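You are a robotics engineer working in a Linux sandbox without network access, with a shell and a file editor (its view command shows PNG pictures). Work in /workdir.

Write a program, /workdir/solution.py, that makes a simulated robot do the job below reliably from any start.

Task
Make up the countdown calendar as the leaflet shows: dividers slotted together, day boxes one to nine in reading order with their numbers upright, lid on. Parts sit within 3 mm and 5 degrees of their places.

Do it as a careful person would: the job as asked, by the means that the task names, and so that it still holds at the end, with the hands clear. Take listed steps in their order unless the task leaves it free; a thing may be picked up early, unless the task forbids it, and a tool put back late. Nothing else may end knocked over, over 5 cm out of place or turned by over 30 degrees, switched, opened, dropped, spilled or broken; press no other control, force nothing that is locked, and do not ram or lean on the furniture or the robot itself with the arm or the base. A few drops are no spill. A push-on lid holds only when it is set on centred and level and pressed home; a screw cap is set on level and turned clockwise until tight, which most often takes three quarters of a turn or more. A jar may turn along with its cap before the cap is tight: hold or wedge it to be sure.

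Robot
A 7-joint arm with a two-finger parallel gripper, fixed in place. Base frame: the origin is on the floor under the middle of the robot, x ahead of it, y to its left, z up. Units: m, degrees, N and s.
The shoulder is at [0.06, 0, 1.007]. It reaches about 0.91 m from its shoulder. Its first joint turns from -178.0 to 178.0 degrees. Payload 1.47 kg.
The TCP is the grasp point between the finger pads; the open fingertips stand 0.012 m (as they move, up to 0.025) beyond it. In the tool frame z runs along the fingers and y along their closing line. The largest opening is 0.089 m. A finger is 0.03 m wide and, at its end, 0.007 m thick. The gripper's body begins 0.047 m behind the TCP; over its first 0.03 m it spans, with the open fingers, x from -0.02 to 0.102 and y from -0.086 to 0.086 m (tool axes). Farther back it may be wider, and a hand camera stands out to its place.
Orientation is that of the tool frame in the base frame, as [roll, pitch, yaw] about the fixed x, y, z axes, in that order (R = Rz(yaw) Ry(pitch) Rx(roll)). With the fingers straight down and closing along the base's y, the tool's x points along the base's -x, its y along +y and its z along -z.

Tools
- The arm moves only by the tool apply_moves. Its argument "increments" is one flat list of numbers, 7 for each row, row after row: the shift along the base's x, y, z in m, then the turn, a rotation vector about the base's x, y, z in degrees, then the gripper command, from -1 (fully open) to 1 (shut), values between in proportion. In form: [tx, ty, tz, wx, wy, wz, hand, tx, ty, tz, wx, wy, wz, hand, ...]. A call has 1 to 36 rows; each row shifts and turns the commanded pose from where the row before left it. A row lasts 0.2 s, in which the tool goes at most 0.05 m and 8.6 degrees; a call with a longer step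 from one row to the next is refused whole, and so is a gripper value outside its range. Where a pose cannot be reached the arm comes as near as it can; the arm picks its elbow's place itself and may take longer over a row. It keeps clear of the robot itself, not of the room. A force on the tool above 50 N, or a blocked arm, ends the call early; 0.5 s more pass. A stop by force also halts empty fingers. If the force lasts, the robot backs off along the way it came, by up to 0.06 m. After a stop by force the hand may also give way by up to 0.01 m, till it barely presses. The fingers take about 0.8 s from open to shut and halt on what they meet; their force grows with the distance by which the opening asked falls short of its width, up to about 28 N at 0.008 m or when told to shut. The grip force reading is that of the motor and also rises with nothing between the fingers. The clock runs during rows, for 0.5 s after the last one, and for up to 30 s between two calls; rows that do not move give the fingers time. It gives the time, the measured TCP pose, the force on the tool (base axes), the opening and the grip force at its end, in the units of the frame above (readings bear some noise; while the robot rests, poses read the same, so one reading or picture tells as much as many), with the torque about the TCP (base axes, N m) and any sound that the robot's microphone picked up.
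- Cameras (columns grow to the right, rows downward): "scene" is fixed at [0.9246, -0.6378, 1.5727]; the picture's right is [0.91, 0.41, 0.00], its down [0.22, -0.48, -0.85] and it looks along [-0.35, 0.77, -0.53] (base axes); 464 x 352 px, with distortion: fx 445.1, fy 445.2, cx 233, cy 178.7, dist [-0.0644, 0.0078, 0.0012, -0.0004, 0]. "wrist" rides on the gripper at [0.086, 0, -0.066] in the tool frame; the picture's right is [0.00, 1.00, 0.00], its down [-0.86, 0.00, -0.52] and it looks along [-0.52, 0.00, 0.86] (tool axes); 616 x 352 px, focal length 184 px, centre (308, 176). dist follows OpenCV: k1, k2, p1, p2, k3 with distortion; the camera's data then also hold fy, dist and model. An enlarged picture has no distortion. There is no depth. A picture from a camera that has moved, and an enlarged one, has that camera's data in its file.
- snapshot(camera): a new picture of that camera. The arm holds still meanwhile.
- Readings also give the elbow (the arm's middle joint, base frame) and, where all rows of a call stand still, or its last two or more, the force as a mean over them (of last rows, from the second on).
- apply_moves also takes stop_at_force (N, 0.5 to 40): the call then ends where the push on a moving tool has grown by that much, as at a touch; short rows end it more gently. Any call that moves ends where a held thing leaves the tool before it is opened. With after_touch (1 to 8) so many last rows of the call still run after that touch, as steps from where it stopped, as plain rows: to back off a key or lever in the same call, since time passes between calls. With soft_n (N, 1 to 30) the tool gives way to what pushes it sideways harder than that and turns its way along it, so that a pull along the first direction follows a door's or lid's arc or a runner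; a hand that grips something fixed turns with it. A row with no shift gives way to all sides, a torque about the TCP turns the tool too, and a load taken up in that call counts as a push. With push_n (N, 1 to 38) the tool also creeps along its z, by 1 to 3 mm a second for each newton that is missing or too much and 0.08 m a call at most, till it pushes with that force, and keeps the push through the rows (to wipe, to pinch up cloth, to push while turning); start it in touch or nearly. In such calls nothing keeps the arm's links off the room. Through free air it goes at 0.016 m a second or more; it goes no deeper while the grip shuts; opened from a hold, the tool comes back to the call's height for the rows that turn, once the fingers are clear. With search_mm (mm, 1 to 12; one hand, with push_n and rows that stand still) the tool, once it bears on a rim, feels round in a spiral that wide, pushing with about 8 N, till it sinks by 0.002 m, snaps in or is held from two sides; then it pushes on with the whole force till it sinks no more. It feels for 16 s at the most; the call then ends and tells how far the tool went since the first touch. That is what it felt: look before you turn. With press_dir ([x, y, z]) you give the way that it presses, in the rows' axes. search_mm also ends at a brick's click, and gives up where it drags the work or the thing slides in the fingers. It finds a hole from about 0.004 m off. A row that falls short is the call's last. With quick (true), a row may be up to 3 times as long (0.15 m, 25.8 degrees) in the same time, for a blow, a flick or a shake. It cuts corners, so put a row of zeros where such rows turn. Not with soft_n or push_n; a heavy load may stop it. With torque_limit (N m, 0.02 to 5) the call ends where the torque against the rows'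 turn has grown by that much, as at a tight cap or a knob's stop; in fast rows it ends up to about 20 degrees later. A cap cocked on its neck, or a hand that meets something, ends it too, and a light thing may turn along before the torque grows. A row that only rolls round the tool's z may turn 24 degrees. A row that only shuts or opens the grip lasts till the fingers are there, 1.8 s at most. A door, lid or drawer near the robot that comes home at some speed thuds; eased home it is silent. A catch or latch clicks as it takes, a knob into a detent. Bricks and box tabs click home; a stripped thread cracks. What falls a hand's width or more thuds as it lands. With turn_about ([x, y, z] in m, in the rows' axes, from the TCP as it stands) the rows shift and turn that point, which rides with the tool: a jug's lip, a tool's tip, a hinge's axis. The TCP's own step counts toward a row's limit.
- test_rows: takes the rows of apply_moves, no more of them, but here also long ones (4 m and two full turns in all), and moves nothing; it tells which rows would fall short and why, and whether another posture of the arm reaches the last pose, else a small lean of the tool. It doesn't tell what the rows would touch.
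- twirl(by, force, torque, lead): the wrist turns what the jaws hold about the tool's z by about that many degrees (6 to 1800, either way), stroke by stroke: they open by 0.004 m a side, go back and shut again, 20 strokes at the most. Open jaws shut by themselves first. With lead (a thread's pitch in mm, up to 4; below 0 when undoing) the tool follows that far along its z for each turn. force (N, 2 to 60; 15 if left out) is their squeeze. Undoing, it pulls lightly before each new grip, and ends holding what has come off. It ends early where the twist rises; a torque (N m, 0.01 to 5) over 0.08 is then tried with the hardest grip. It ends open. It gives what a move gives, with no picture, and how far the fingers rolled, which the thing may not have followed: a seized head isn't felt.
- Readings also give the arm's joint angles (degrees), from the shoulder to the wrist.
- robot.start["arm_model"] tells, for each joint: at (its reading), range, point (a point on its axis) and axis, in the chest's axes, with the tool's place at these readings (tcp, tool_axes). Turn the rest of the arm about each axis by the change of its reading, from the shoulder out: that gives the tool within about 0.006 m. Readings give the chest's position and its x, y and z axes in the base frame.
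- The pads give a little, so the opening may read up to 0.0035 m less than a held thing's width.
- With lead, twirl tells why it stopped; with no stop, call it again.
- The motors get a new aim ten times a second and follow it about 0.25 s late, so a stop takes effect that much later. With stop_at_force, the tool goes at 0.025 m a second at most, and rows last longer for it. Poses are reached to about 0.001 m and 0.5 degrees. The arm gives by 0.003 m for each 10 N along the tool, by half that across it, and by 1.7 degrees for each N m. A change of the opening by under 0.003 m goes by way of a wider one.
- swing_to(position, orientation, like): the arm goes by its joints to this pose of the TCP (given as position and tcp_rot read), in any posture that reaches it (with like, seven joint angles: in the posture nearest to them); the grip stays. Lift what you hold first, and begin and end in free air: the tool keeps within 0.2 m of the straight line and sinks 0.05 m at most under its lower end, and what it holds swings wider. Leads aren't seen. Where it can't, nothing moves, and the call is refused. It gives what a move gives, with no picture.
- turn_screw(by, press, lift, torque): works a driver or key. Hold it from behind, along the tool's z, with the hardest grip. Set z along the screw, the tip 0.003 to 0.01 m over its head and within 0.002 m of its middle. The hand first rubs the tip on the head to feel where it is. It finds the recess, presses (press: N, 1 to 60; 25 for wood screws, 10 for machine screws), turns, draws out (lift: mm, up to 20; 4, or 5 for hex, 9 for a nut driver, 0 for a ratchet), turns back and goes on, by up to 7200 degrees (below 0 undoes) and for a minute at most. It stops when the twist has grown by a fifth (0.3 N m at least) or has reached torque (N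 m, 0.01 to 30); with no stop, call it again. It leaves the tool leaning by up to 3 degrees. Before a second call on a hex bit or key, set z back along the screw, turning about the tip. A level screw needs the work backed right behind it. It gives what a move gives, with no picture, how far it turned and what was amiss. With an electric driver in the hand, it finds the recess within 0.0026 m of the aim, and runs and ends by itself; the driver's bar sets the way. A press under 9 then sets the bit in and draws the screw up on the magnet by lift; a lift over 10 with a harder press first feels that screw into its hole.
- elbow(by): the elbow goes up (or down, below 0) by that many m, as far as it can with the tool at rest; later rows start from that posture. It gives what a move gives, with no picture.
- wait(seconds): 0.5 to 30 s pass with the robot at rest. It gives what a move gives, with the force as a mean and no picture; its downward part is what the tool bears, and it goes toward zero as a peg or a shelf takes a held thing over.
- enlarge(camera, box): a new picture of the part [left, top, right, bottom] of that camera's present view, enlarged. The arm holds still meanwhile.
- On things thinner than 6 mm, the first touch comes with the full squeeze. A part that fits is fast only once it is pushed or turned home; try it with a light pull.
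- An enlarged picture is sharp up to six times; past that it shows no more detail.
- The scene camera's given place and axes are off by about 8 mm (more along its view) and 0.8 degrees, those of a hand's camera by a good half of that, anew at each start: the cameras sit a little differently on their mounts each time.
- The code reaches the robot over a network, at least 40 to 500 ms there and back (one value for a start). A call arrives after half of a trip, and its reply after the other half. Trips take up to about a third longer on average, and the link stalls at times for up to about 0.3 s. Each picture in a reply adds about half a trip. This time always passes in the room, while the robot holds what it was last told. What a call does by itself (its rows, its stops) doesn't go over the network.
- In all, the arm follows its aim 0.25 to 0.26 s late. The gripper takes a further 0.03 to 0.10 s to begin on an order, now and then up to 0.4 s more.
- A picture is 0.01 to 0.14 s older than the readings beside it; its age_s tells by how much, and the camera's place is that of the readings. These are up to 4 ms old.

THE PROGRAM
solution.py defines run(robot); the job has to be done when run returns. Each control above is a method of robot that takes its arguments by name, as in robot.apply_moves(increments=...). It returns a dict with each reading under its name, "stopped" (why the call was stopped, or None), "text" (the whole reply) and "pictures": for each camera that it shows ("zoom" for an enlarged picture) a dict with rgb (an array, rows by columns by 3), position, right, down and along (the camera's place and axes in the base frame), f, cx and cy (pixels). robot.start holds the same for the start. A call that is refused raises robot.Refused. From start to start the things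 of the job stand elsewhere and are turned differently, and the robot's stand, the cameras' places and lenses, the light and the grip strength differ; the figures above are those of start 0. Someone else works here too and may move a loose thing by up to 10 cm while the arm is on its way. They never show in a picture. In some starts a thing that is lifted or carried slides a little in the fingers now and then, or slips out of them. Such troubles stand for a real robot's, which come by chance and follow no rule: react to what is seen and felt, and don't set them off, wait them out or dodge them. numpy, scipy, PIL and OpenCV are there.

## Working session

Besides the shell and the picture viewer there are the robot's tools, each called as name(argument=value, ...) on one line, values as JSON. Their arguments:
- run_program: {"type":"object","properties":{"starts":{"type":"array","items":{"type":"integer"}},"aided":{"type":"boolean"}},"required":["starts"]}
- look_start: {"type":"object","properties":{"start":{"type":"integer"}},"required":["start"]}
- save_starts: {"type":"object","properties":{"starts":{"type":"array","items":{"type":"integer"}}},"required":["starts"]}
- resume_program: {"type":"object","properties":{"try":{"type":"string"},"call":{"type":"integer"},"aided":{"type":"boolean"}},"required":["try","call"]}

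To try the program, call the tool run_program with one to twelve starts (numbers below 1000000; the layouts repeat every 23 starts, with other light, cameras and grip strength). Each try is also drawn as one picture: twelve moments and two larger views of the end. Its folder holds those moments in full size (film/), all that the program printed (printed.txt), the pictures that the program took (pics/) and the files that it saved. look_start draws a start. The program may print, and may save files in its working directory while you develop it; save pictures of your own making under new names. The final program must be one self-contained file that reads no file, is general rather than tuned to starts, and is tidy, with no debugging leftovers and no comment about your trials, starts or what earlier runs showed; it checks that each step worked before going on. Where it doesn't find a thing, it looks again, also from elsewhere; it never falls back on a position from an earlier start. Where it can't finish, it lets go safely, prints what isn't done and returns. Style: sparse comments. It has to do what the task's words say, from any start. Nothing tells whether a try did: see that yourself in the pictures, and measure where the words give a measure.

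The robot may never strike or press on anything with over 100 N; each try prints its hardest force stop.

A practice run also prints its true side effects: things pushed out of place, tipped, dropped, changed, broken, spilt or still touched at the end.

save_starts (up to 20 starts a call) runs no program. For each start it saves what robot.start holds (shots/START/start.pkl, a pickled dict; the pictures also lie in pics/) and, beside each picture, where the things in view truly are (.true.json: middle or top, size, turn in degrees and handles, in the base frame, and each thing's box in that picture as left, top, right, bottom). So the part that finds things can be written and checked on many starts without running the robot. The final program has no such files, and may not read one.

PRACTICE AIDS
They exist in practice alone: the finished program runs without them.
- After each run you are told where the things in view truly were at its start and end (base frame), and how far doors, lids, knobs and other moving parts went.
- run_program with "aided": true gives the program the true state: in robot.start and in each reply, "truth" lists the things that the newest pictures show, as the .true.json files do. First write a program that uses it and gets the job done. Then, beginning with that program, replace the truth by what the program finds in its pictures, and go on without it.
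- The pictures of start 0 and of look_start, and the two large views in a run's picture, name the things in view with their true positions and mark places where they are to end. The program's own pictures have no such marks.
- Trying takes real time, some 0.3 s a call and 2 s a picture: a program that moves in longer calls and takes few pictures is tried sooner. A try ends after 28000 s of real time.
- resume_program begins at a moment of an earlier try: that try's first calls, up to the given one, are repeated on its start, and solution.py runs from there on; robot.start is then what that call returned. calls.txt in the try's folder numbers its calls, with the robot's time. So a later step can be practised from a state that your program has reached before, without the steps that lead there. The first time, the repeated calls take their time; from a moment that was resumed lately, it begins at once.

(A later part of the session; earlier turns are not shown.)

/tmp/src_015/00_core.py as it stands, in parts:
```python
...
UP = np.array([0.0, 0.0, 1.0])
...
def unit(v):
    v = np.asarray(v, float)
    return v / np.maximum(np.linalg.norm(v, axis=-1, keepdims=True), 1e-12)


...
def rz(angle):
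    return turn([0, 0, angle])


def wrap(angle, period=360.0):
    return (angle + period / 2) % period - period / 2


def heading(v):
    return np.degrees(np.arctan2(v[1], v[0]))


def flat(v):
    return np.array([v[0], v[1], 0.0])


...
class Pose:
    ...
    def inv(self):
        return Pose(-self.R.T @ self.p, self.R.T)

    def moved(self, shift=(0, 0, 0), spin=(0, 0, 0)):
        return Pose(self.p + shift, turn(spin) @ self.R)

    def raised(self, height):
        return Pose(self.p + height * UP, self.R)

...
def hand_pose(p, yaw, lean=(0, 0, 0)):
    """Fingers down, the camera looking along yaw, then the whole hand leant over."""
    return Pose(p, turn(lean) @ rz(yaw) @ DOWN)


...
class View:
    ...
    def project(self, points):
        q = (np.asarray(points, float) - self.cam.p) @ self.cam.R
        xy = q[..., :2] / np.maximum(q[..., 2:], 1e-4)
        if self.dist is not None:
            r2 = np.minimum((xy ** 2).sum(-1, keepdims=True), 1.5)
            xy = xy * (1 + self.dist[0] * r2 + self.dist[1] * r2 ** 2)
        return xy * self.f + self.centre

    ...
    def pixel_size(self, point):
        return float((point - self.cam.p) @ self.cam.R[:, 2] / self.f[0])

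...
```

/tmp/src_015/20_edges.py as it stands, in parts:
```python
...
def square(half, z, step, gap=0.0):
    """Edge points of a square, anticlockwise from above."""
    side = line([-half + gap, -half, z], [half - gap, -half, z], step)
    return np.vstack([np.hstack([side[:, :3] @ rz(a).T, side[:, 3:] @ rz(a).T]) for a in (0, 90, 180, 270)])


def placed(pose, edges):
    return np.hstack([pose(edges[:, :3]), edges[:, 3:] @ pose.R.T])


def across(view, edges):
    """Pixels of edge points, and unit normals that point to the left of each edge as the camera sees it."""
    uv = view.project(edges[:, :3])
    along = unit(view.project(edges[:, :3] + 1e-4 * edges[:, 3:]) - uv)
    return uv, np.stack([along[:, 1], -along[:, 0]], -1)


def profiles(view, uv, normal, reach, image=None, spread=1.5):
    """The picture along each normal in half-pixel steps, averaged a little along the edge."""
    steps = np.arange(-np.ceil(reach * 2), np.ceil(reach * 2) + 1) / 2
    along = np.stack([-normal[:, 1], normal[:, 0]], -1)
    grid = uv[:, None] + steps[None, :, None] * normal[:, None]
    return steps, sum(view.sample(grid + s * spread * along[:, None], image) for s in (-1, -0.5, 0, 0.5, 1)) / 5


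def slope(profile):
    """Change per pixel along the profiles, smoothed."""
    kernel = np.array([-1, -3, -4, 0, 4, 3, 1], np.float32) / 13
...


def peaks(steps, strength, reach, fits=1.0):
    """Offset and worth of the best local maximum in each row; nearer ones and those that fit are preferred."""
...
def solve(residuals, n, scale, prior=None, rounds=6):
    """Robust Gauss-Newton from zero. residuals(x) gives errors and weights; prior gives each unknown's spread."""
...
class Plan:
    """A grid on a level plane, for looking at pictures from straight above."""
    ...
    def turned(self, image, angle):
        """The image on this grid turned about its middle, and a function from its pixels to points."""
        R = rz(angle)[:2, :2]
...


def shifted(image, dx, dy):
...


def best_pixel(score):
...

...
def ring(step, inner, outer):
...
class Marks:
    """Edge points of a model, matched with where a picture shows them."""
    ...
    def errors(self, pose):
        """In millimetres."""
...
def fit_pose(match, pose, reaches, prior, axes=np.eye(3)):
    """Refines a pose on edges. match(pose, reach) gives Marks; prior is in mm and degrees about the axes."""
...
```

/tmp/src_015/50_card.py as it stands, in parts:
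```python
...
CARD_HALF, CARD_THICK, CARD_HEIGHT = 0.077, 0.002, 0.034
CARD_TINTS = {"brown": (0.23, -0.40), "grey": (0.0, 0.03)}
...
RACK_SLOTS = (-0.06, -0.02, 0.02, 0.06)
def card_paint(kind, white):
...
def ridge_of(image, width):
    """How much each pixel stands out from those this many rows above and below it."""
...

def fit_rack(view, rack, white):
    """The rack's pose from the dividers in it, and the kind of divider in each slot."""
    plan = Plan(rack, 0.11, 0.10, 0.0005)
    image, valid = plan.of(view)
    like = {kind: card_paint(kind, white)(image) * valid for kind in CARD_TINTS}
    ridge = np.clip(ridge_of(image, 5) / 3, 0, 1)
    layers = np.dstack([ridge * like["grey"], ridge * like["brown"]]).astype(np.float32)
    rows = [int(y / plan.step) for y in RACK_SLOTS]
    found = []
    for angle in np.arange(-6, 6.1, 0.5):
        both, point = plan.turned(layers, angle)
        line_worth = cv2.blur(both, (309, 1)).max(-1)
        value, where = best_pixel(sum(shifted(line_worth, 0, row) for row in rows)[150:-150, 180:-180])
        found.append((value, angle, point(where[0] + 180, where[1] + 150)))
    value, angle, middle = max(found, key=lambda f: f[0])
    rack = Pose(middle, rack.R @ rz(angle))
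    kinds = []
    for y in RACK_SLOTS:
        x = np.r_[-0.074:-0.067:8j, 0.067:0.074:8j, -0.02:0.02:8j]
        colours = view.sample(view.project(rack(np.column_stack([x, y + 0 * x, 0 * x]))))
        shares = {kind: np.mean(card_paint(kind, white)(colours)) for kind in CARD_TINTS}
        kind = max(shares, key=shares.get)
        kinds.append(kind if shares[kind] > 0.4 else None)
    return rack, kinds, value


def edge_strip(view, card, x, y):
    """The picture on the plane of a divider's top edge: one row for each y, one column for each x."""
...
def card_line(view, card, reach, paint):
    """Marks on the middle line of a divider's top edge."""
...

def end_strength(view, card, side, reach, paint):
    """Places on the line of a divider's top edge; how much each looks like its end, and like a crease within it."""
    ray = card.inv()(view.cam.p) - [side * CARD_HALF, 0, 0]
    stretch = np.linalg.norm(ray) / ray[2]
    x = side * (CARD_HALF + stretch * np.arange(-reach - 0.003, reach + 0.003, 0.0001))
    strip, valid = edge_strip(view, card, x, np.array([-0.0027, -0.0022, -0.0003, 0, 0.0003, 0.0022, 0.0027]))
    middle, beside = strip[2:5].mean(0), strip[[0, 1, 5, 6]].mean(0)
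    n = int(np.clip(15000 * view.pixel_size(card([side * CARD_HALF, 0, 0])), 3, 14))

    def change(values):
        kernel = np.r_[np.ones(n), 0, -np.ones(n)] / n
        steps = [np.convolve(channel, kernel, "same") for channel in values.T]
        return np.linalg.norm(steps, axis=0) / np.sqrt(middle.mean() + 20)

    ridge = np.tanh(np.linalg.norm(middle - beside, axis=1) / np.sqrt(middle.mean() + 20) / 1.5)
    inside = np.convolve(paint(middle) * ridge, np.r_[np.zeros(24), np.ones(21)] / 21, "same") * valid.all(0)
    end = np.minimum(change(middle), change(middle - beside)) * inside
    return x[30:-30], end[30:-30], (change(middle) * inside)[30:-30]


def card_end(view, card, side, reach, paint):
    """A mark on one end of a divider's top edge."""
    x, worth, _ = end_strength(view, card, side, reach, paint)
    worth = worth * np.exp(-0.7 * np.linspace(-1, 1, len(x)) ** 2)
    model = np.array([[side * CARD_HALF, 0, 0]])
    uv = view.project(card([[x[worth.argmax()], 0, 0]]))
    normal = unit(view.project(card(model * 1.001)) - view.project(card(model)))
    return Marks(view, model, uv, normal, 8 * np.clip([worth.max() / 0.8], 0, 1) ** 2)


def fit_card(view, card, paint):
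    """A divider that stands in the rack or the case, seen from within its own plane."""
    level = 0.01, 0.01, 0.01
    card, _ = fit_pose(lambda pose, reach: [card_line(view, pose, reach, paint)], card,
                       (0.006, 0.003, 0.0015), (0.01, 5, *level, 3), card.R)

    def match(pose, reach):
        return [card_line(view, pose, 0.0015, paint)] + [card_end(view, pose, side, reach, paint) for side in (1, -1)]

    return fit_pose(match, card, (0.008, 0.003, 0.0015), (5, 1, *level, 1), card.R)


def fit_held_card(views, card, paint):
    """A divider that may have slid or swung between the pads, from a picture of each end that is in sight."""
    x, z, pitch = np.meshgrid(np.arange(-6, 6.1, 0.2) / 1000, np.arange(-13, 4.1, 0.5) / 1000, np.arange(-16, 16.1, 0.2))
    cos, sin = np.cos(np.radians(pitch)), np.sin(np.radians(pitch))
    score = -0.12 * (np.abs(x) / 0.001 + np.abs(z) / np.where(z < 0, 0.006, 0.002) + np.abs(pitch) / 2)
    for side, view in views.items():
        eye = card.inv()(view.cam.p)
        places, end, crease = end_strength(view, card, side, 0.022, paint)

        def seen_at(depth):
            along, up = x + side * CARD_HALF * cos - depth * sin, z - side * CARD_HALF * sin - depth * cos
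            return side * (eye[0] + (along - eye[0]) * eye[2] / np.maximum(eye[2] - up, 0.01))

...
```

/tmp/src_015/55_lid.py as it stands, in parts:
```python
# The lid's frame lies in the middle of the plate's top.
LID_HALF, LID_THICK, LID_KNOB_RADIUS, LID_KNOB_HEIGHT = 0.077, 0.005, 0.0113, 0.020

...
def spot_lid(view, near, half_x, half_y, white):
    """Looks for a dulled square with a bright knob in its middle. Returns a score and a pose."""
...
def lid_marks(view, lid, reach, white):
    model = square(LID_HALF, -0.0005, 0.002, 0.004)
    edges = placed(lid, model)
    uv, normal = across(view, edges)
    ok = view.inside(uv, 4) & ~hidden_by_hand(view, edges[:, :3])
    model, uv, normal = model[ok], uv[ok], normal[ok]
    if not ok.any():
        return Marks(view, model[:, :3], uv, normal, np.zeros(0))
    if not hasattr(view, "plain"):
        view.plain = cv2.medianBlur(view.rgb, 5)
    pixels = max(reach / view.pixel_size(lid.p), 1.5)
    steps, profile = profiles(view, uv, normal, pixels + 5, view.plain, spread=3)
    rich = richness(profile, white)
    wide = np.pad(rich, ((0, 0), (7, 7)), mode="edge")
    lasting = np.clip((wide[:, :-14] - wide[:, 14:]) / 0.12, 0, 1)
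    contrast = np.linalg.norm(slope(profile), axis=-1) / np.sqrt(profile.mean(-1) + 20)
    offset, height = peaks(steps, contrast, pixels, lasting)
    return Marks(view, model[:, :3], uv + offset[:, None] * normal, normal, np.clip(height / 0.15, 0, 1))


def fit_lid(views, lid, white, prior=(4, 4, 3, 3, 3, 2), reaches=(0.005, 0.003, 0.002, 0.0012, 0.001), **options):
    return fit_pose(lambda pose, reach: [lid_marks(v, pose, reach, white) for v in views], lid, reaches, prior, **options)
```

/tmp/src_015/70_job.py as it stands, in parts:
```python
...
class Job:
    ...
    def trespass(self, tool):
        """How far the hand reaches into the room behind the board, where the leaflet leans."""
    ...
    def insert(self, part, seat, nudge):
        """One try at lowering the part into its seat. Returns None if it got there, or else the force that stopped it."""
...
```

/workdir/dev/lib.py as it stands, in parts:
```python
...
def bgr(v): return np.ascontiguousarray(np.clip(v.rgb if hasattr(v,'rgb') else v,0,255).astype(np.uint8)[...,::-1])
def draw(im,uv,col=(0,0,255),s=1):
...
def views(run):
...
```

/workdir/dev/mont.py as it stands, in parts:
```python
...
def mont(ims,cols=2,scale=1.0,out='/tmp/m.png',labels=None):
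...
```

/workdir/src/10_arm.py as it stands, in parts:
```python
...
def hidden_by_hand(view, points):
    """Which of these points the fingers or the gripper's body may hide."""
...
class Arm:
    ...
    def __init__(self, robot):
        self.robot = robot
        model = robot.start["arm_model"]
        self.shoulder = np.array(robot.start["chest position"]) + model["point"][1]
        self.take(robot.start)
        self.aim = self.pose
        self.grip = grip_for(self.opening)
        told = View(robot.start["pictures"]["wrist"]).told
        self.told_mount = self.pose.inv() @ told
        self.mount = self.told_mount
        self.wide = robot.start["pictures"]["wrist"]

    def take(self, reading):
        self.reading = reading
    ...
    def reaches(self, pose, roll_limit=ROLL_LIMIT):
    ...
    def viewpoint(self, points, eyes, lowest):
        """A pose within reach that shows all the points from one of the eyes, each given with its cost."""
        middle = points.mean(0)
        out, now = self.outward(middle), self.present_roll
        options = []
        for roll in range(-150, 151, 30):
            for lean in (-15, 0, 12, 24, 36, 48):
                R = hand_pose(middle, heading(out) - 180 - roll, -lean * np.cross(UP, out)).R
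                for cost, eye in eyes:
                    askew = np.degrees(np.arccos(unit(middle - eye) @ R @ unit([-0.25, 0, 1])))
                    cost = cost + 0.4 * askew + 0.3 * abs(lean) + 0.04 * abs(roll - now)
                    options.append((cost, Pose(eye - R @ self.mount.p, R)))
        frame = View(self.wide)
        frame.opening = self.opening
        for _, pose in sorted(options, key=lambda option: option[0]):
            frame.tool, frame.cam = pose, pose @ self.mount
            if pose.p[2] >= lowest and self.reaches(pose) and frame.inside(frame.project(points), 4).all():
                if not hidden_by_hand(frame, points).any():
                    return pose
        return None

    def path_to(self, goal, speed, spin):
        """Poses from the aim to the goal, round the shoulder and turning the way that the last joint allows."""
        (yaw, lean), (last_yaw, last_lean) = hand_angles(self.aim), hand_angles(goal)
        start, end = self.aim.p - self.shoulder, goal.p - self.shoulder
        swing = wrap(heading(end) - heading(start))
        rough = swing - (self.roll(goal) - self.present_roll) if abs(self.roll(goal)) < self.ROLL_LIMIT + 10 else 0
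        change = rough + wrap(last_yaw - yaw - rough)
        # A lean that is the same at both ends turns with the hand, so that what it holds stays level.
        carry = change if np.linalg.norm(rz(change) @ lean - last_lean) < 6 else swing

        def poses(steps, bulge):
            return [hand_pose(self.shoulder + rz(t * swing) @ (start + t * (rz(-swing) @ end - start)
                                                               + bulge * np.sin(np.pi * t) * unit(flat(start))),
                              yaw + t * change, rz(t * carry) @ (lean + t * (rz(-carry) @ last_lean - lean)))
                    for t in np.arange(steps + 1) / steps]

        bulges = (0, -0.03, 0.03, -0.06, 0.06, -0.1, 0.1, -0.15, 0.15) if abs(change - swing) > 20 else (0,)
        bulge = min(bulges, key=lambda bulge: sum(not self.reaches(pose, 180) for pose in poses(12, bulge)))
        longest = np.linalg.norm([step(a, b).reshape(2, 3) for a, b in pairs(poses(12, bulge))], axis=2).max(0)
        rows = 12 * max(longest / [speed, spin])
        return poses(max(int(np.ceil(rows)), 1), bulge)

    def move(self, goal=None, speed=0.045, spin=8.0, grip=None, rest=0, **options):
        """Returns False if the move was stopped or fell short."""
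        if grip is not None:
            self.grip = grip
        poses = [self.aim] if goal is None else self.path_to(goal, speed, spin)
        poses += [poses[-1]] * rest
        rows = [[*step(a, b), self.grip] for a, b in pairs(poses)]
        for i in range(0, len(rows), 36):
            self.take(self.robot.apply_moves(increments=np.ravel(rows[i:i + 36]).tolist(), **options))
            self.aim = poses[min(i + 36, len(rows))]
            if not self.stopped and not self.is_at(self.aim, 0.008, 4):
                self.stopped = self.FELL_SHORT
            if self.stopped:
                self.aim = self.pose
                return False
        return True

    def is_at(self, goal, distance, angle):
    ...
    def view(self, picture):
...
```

```bash
cd /workdir && python3 - <<'E'
s=open('src/10_arm.py').read()
a=s.index("        def poses(steps, bulge):")
b=s.index("        longest =")
s=s[:a]+'''        def poses(steps, bulge):
            path = []
            for t in np.arange(steps + 1) / steps:
                p = start + t * (end - start) + bulge * np.sin(np.pi * t) * unit(unit(flat(start)) + unit(flat(end)))
                ahead = wrap(heading(p) - heading(start) - t * swing)
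                path.append(hand_pose(self.shoulder + p, yaw + t * change + ahead,
                                      rz(t * carry + ahead) @ (lean + t * (rz(-carry) @ last_lean - lean))))
            return path

        def faults(bulge):
            return sum(100 * self.trespass(pose) + (not self.reaches(pose, 180)) for pose in poses(12, bulge))

        far = np.linalg.norm(flat(end - start)) > 0.05 or abs(change) > 20
        bulge = min((0, -0.03, 0.03, -0.06, 0.06, -0.1, 0.1, -0.15, 0.15, 0.22, 0.3), key=faults) if far else 0
'''+s[b:]
s=s.replace("Poses from the aim to the goal, round the shoulder and turning the way that the last joint allows.","Poses from the aim to the goal, bowed to stay within reach and turning the way that the last joint allows.")
s=s.replace("not self.is_at(self.aim, 0.008, 4)","not self.is_at(self.aim, 0.012, 4)")
s=s.replace('''        self.wide = robot.start["pictures"]["wrist"]
''','''        self.wide = robot.start["pictures"]["wrist"]
        self.trespass = lambda pose: 0.0
''')
s=s.replace('''                if not hidden_by_hand(frame, points).any():
''','''                if not hidden_by_hand(frame, points).any() and not self.trespass(pose):
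''')
open('src/10_arm.py','w').write(s)

s=open('src/50_card.py').read()
s=s[:s.index("def end_strength")]+'''def card_end(view, card, side, reach, paint):
    """A mark on one end of a divider's top edge."""
    end = np.array([[side * CARD_HALF, 0, 0]])
    ray = card.inv()(view.cam.p) - end[0]
    x = side * (CARD_HALF + np.linalg.norm(ray) / ray[2] * np.arange(-reach - 0.003, reach + 0.003, 0.0001))
    strip, valid = edge_strip(view, card, x, np.array([-0.0027, -0.0022, -0.0003, 0, 0.0003, 0.0022, 0.0027]))
    middle, beside = strip[2:5].mean(0), strip[[0, 1, 5, 6]].mean(0)
    n = int(np.clip(15000 * view.pixel_size(card(end[0])), 3, 14))
    noise = np.sqrt(middle.mean() + 20)

    def change(values):
        kernel = np.r_[np.ones(n), 0, -np.ones(n)] / n
        return np.linalg.norm([np.convolve(channel, kernel, "same") for channel in values.T], axis=0) / noise

    ridge = np.tanh(np.linalg.norm(middle - beside, axis=1) / noise / 1.5)
    inside = np.convolve(paint(middle) * ridge, np.r_[np.zeros(24), np.ones(21)] / 21, "same") * valid.all(0)
    worth = (np.minimum(change(middle), change(middle - beside)) * inside)[30:-30]
    worth *= np.exp(-0.7 * np.linspace(-1, 1, len(worth)) ** 2)
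    uv = view.project(card([[x[30 + worth.argmax()], 0, 0]]))
    normal = unit(view.project(card(end * 1.001)) - view.project(card(end)))
    return Marks(view, end, uv, normal, 8 * np.clip([worth.max() / 0.8], 0, 1) ** 2)


def fit_card(view, card, paint):
    """A divider that stands in the rack, seen from within its own plane."""
    level = 0.01, 0.01, 0.01
    card, _ = fit_pose(lambda pose, reach: [card_line(view, pose, reach, paint)], card,
                       (0.006, 0.003, 0.0015), (0.01, 5, *level, 3), card.R)

    def match(pose, reach):
        return [card_line(view, pose, 0.0015, paint)] + [card_end(view, pose, side, reach, paint) for side in (1, -1)]

    return fit_pose(match, card, (0.008, 0.003, 0.0015), (5, 1, *level, 1), card.R)
'''
s=s.replace('''def fit_rack(view, rack, white):
    """The rack's pose from the dividers in it, and the kind of divider in each slot."""
    plan = Plan(rack, 0.11, 0.10, 0.0005)
    image, valid = plan.of(view)
    like = {kind: card_paint(kind, white)(image) * valid for kind in CARD_TINTS}
    ridge = np.clip(ridge_of(image, 5) / 3, 0, 1)
    layers = np.dstack([ridge * like["grey"], ridge * like["brown"]]).astype(np.float32)
    rows = [int(y / plan.step) for y in RACK_SLOTS]
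    found = []
    for angle in np.arange(-6, 6.1, 0.5):
        both, point = plan.turned(layers, angle)
        line_worth = cv2.blur(both, (309, 1)).max(-1)
        value, where = best_pixel(sum(shifted(line_worth, 0, row) for row in rows)[150:-150, 180:-180])
        found.append((value, angle, point(where[0] + 180, where[1] + 150)))
    value, angle, middle = max(found, key=lambda f: f[0])
    rack = Pose(middle, rack.R @ rz(angle))
    kinds = []
''','''def fit_rack(view, near, white, expected):
    """The rack's pose from the dividers of the expected kinds in it, and the kind of divider in each slot."""
    found = []
    for frame in (near, near @ Pose(R=rz(90))):
        plan = Plan(frame, 0.11, 0.10, 0.0005)
        image, valid = plan.of(view)
        ridge = np.clip(ridge_of(image, 5) / 3, 0, 1) * valid
        layers = [(ridge * card_paint(kind, white)(image)).astype(np.float32) for kind in expected]
        for angle in np.arange(-6, 6.1, 0.5):
            turned, (point, *_) = zip(*(plan.turned(layer, angle) for layer in layers))
            lines = np.max([cv2.blur(layer, (309, 1)) for layer in turned], 0)
            value, where = best_pixel(sum(shifted(lines, 0, int(y / plan.step)) for y in RACK_SLOTS)[150:-150, 180:-180])
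            found.append((value, Pose(point(where[0] + 180, where[1] + 150), frame.R @ rz(angle))))
    value, rack = max(found, key=lambda f: f[0])
    kinds = []
''')
open('src/50_card.py','w').write(s)

s=open('src/55_lid.py').read()
s=s.replace("LID_HALF, LID_THICK, LID_KNOB_RADIUS, LID_KNOB_HEIGHT = 0.077, 0.005, 0.0113, 0.020","LID_HALF, LID_THICK, LID_KNOB_RADIUS, LID_KNOB_HEIGHT = 0.077, 0.003, 0.0117, 0.022")
s=s.replace("model = square(LID_HALF, -0.0005, 0.002, 0.004)","model = square(LID_HALF, 0, 0.002, 0.004)")
s=s[:s.index("def fit_lid")]+'''def spot_knob(view, lid):
    """The lid shifted so that its knob lies on the nearest bright disc."""
    plan = Plan(lid.raised(LID_KNOB_HEIGHT), 0.03, 0.03, 0.0005)
    light = np.log(plan.of(view)[0][..., 0] + 10)
    inner, outer = (cv2.filter2D(light, -1, ring(plan.step, *radii)) for radii in ((0.008, 0.011), (0.0124, 0.0145)))
    _, (column, row) = best_pixel((inner - outer)[30:-30, 30:-30])
    return Pose(plan.point(column + 30, row + 30) - LID_KNOB_HEIGHT * UP, lid.R)


def knob_marks(view, lid, reach):
    out = np.array([rz(angle)[:, 0] for angle in range(0, 360, 8)])
    model = np.hstack([LID_KNOB_RADIUS * out + LID_KNOB_HEIGHT * UP, np.cross(UP, out)])
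    edges = placed(lid, model)
    uv, normal = across(view, edges)
    pixels = max(reach / view.pixel_size(lid.p), 1.2)
    steps, profile = profiles(view, uv, normal, pixels + 2, spread=0.7)
    offset, height = peaks(steps, slope(profile[..., 0]), pixels)
    weight = np.clip(height / 6, 0, 1) * ~hidden_by_hand(view, edges[:, :3])
    return Marks(view, model[:, :3], uv + offset[:, None] * normal, normal, weight)


def fit_lid(views, lid, white):
    """The place comes from the knob and the turn from the plate's faint edges. Returns the support of each."""
    fixed = 0.001
    lid, _ = fit_pose(lambda pose, reach: [knob_marks(views[0], pose, reach)], spot_knob(views[0], lid),
                      (0.0015, 0.001), (2, 2, fixed, fixed, fixed, fixed))
    if len(views) > 1:
        eye, other = views[0].cam.p, spot_knob(views[1], lid).raised(LID_KNOB_HEIGHT).p
        knob = lid.raised(LID_KNOB_HEIGHT).p
        rays = np.column_stack([unit(knob - eye), unit(views[1].cam.p - other)])
        along = np.linalg.solve(rays.T @ rays + 0.002 * np.eye(2), rays.T @ (other - knob))[0]
        lid = lid.moved(np.clip(along, -0.01, 0.01) * rays[:, 0])
    lid, knob_support = fit_pose(lambda pose, reach: [knob_marks(view, pose, reach) for view in views], lid,
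                                 (0.0015, 0.001, 0.0008), (2, 2, 0.1 * len(views) ** 3, fixed, fixed, fixed))
    lid, edge_support = fit_pose(lambda pose, reach: [lid_marks(view, pose, reach, white) for view in views], lid,
                                 (0.004, 0.003, 0.002, 0.0015), (fixed, fixed, fixed, fixed, fixed, 2))
    return lid, knob_support, edge_support
'''
open('src/55_lid.py','w').write(s)
E
cat > /tmp/t_lid.py <<'E'
import sys;sys.path.insert(0,'dev')
from lib import *
for run in sorted(glob.glob('runs/015_*'))+sorted(glob.glob('runs/01[0-4]_*')):
    if not os.path.exists(run+'/views.pkl'): continue
    try: V=[v for v in views(run) if v.info and v.info['part']=='lid']
    except Exception as e: continue
    for a,b in zip(V,V[1:]):
        if a.tag!='pick/locate' or b.tag!='pick/confirm': continue
        t=[t for t in a.truth if 'lid' in t['name']]
        if not t: print(run,'no lid'); continue
        t=t[0]; c=np.array(t['centre'])-0.0095*UP; w=a.info['white']
        near=c+[0.008,-0.006,0]; near[2]=a.info['board'][0][2]+LID_THICK if c[2]<0.77 else a.info['case'][0][2]
        sc,p=spot_lid(a,Pose(near),0.03,0.03,w)
        p1,k1,e1=fit_lid([a],p,w); p2,k2,e2=fit_lid([b,a],p1,w)
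        print(run[5:],'z%.0f t%d sc%.2f'%(c[2]*1e3,t['tilt'],sc),(p1.p-c)*1e3,'%.1f k%.2f e%.2f'%(wrap(p1.yaw-t['yaw'],90),k1,e1),(p2.p-c)*1e3,'%.1f k%.2f e%.2f'%(wrap(p2.yaw-t['yaw'],90),k2,e2))
E
cp /tmp/t_lid.py dev/t_lid.py; python3 dev/t_lid.py
```

```text
015_start1 z750 t0 sc0.34 [-0.11 -0.17  0.16] 1.1 k0.52 e0.47 [-0.15 -0.25 -0.46] 1.4 k0.60 e0.41
015_start1 z810 t2 sc0.32 [-0.41 -0.22  0.17] -5.6 k0.46 e0.19 [ 0.78 -0.56  1.15] -6.7 k0.44 e0.19
015_start1 z812 t0 sc0.34 [ 1.06 -0.39 -2.67] 1.8 k0.65 e0.25 [0.12 0.04 0.61] 0.1 k0.45 e0.32
015_start1 z750 t0 sc0.35 [0.23 0.51 0.16] 1.1 k0.54 e0.50 [-0.04 -0.16 -0.5 ] 1.6 k0.62 e0.41
015_start11 z750 t0 sc0.39 [-0.57  1.09  0.03] 0.3 k0.65 e0.64 [-0.52  0.68  0.18] 0.1 k0.66 e0.58
015_start12 z750 t0 sc0.38 [ 0.61 -0.51  0.39] 0.3 k0.54 e0.50 [-0.16 -0.25 -0.06] 0.6 k0.59 e0.44
015_start16 z750 t0 sc0.35 [-0.33 -0.25  0.12] -0.4 k0.53 e0.50 [-0.08 -1.13  1.96] 0.5 k0.44 e0.69
015_start17 z750 t0 sc0.34 [-0.25 -0.22  0.27] -0.5 k0.45 e0.66 [ 0.22 -0.3   2.07] -0.4 k0.42 e0.66
015_start18 z750 t0 sc0.36 [-0.56  1.18 -0.11] -2.5 k0.70 e0.36 [0.19 0.07 0.66] 0.1 k0.57 e0.51
015_start18 z750 t0 sc0.37 [-0.19 -0.45 -0.11] 0.5 k0.50 e0.47 [-0.18 -0.43 -1.43] 1.4 k0.59 e0.37
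015_start19 z750 t0 sc0.38 [-0.4  -0.49  0.25] -0.9 k0.53 e0.52 [-0.46 -0.53 -0.43] -1.1 k0.58 e0.40
015_start21 z750 t0 sc0.34 [ 0.12  1.04 -0.04] -1.2 k0.55 e0.49 [-0.01  0.37 -0.16] -0.4 k0.57 e0.44
015_start22 z750 t0 sc0.36 [-0.25  0.22  0.27] -0.8 k0.71 e0.53 [-0.38  0.08  0.23] -0.8 k0.74 e0.46
015_start22 z810 t2 sc0.32 [ 0.72 -0.65  0.18] 5.5 k0.58 e0.14 [ 0.7  -0.62  0.26] 6.2 k0.61 e0.15
015_start5 z750 t0 sc0.32 [-0.81  0.25  0.11] -0.9 k0.52 e0.50 [-0.84  0.34 -0.77] -1.3 k0.62 e0.37
015_start8 z750 t0 sc0.36 [-0.68 -0.68  0.19] -0.7 k0.55 e0.59 [-0.79 -0.39 -0.39] -1.0 k0.61 e0.48
015_start8 z810 t2 sc0.34 [ 0.46 -0.92  0.23] -0.4 k0.45 e0.13 [ 0.29 -0.9  -0.29] -0.1 k0.50 e0.24
015_start8 z812 t0 sc0.38 [-1.02  0.38 -2.83] -0.8 k0.56 e0.41 [ 0.71 -0.72  0.4 ] -0.8 k0.45 e0.56
```

```bash
cd /workdir && cat > /tmp/a.py <<'E'
import sys;sys.path.insert(0,'dev')
from lib import *
ims=[]
for s in (1,16,17,22):
    V=[v for v in views(f'runs/015_start{s}') if v.info and v.info['part']=='lid']
    a,b=[(a,b) for a,b in zip(V,V[1:]) if a.tag=='pick/locate' and b.tag=='pick/confirm'][0]
    t=[t for t in a.truth if 'lid' in t['name']][0]; c=np.array(t['centre'])-0.0095*UP; w=a.info['white']
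    c[2]=a.info['board'][0][2]+LID_THICK
    sc,p=spot_lid(a,Pose(c),0.03,0.03,w)
    for v in (a,b):
        q,_,_=fit_lid([v],p,w)
        m=knob_marks(v,q,0.001); e=m.errors(q)
        print(s,'px %.2f'%(v.pixel_size(q.p)*1e3),'mean err %.2f sd %.2f w %.2f'%(e.mean(),e.std(),m.weight.mean()))
        u=v.project(q.raised(LID_KNOB_HEIGHT).p).astype(int); r=26
        im=cv2.resize(bgr(v)[u[1]-r:u[1]+r,u[0]-r:u[0]+r],None,fx=8,fy=8,interpolation=cv2.INTER_CUBIC)
        draw(im,m.uv-(u-r),(0,0,255),8); draw(im,v.project(q(m.points))-(u-r),(255,0,0),8)
        ims.append(im)
mont(ims,4)
E
python3 /tmp/a.py
```

```text
1 px 0.74 mean err -0.04 sd 0.91 w 0.87
1 px 1.00 mean err -0.34 sd 0.34 w 1.00
16 px 0.79 mean err -0.14 sd 0.85 w 0.91
16 px 1.00 mean err -0.16 sd 0.81 w 0.93
17 px 0.71 mean err 0.36 sd 1.07 w 0.73
17 px 1.03 mean err -0.33 sd 0.85 w 0.96
22 px 0.83 mean err -0.25 sd 0.13 w 1.00
22 px 0.99 mean err -0.20 sd 0.10 w 1.00
```

View /tmp/m.png

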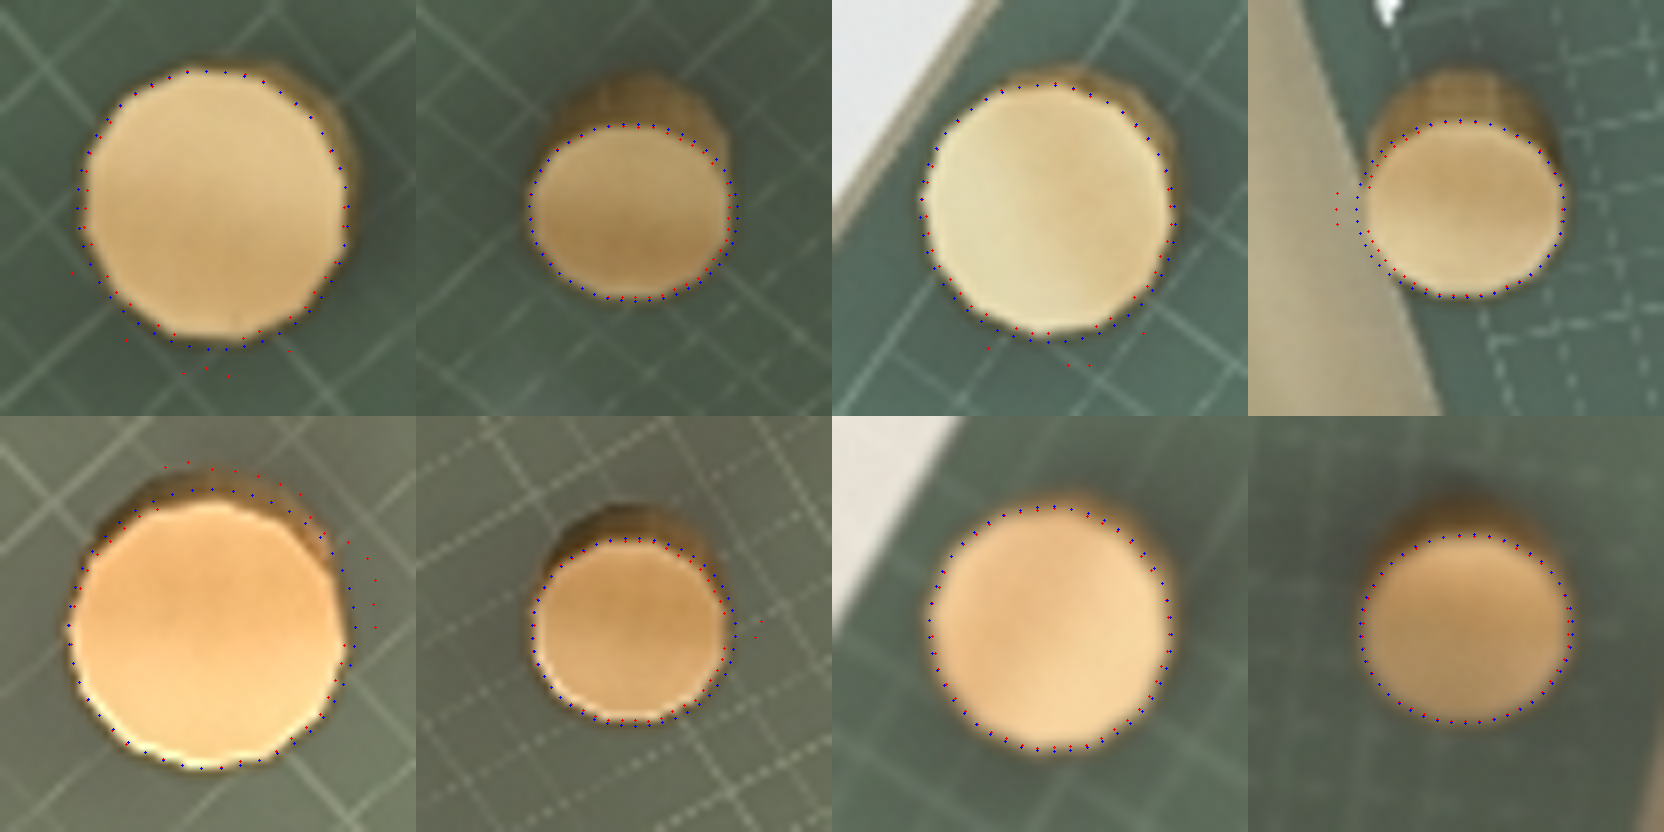

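```bash
cd /workdir && python3 - <<'E'
s=open('src/55_lid.py').read()
s=s.replace("0.077, 0.003, 0.0117, 0.022","0.077, 0.003, 0.0114, 0.022")
s=s[:s.index("def fit_lid")]+'''def fit_lid(views, lid, white):
    """The place comes from the knob and the turn from the plate's faint edges. Returns the support of each."""
    level = 0.001, 0.001, 0.001
    if len(views) > 1:
        knobs = [spot_knob(view, lid).raised(LID_KNOB_HEIGHT).p for view in views]
        rays = np.column_stack([unit(knobs[0] - views[0].cam.p), unit(views[1].cam.p - knobs[1])])
        along = np.linalg.solve(rays.T @ rays + 0.002 * np.eye(2), rays.T @ (knobs[1] - knobs[0]))[0]
        lid = lid.raised(np.clip(along, -0.008, 0.008) * rays[2, 0])
    lid, knob_support = fit_pose(lambda pose, reach: [knob_marks(view, pose, reach) for view in views],
                                 spot_knob(views[0], lid), (0.002, 0.0015, 0.0015), (2, 2, 0.1 * len(views) ** 2, *level))
    plate, edge_support = fit_pose(lambda pose, reach: [lid_marks(view, pose, reach, white) for view in views], lid,
                                   (0.005, 0.003, 0.002, 0.0012, 0.001), (0.3, 0.3, 0.3, 0.1, 0.1, 2))
    return Pose(lid.p, rz(plate.yaw)), knob_support, edge_support
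'''
open('src/55_lid.py','w').write(s)
E
python3 dev/t_lid.py; grep -h -A3 '== lid' runs/015_start*/log.txt | grep ERR | cut -c1-120
```

```text
015_start1 z750 t0 sc0.34 [ 0.34 -0.32  0.16] 0.2 k0.95 e0.83 [ 0.36 -0.21  0.24] 0.3 k0.94 e0.81
015_start1 z810 t2 sc0.32 [ 0.24 -0.48  0.16] -5.1 k0.88 e0.13 [ 0.21 -0.37  1.42] -5.8 k0.78 e0.15
015_start1 z812 t0 sc0.34 [ 0.79 -0.13 -2.67] 0.3 k0.89 e0.72 [0.33 0.38 0.37] 0.5 k0.83 e0.51
015_start1 z750 t0 sc0.35 [0.32 0.07 0.16] 0.5 k0.95 e0.76 [ 0.41 -0.04  0.4 ] 0.5 k0.96 e0.77
015_start11 z750 t0 sc0.39 [-0.39  0.89  0.04] 0.2 k0.88 e0.78 [-0.23  0.96  0.93] 0.2 k0.87 e0.76
015_start12 z750 t0 sc0.38 [ 0.26 -0.26  0.39] -0.6 k0.96 e0.92 [ 0.28 -0.1   0.78] -0.6 k0.96 e0.79
015_start16 z750 t0 sc0.35 [ 0.14 -0.31  0.12] 0.4 k0.95 e0.87 [ 0.44 -0.74  1.8 ] 0.4 k0.88 e0.86
015_start17 z750 t0 sc0.34 [-0.74  0.2   0.27] -0.5 k0.87 e0.84 [-0.87  0.26 -0.13] -0.5 k0.91 e0.81
015_start18 z750 t0 sc0.36 [-0.7   0.91 -0.1 ] -0.7 k0.98 e0.59 [0.13 0.34 0.49] -0.3 k0.91 e0.74
015_start18 z750 t0 sc0.37 [-0.07  0.05 -0.11] -0.2 k0.94 e0.87 [-0.11 -0.03 -0.8 ] -0.3 k0.94 e0.69
015_start19 z750 t0 sc0.38 [-0.29 -0.04  0.24] -0.1 k0.95 e0.87 [-0.34 -0.05  0.11] -0.1 k0.96 e0.82
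015_start21 z750 t0 sc0.34 [ 0.26  0.63 -0.04] -0.4 k0.97 e0.81 [0.24 0.4  0.57] -0.4 k0.95 e0.77
015_start22 z750 t0 sc0.36 [-0.19  0.28  0.29] -0.1 k0.97 e0.83 [-0.2   0.21  0.71] -0.1 k0.97 e0.74
015_start22 z810 t2 sc0.32 [ 1.17 -0.87  0.18] 5.8 k0.94 e0.13 [ 1.06 -0.6   0.72] 5.7 k0.87 e0.13
015_start5 z750 t0 sc0.32 [-0.32  0.24  0.11] 0.0 k0.93 e0.82 [-0.27  0.12  0.33] 0.0 k0.94 e0.78
015_start8 z750 t0 sc0.36 [-0.27 -0.49  0.19] 0.1 k0.97 e0.75 [-0.27 -0.32  0.42] 0.1 k0.93 e0.63
015_start8 z810 t2 sc0.34 [-0.13 -0.41  0.22] -2.1 k0.85 e0.12 [-0.22 -0.57 -0.25] -5.2 k0.82 e0.18
015_start8 z812 t0 sc0.38 [-0.59  0.15 -2.83] -0.7 k0.91 e0.87 [-0.21 -0.55 -0.34] -0.5 k0.74 e0.51
  locate P(468.3 486.3 745.9 y47.5 t8.9) ERR [-273.8 191.1 -6.7] yaw -32.5 tilt 8.9/0 sup 0.41 V100 cpu9
  locate P(632.2 364.3 753.9 y44.3 t0.7) ERR [0.1 -0.8 1.4] yaw 0.3 tilt 0.7/0 sup 0.84 V86 cpu9
  locate P(712.5 218.9 753.1 y7.3 t0.8) ERR [-0.6 0.9 0.6] yaw 0.3 tilt 0.8/0 sup 0.79 V120 cpu10
  locate P(653.5 242.1 754.1 y45.4 t0.1) ERR [0.5 0.1 1.6] yaw -0.6 tilt 0.1/0 sup 0.92 V111 cpu10
  locate P(683.3 234.5 753.7 y75.4 t0.3) ERR [0.3 -0.4 1.2] yaw 0.4 tilt 0.3/0 sup 0.87 V88 cpu10
  locate P(797.8 38.1 752.9 y58.4 t0.5) ERR [-0.1 0.0 0.4] yaw -0.6 tilt 0.5/0 sup 0.84 V102 cpu9
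  locate P(639.2 302.3 758.3 y6.6 t0.2) ERR [6.2 -6.7 5.8] yaw -0.4 tilt 0.2/0 sup 0.90 V109 cpu9
  locate P(719.7 280.2 753.6 y16.9 t0.2) ERR [-0.3 0.3 1.1] yaw -0.1 tilt 0.2/0 sup 0.87 V106 cpu10
  locate P(600.2 -192.6 753.4 y67.6 t0.2) ERR [0.2 0.4 0.9] yaw -0.4 tilt 0.2/0 sup 0.81 V88 cpu10
  locate P(759.0 217.0 753.7 y9.8 t0.4) ERR [-0.1 0.0 1.2] yaw -0.2 tilt 0.4/0 sup 0.84 V100 cpu10
  locate P(741.8 139.0 753.6 y34.0 t0.1) ERR [-0.2 0.0 1.1] yaw 0.0 tilt 0.1/0 sup 0.82 V173 cpu10
  locate P(586.6 304.6 752.0 y39.0 t1.7) ERR [0.8 -0.3 -0.5] yaw -0.0 tilt 1.7/0 sup 0.78 V105 cpu9
```

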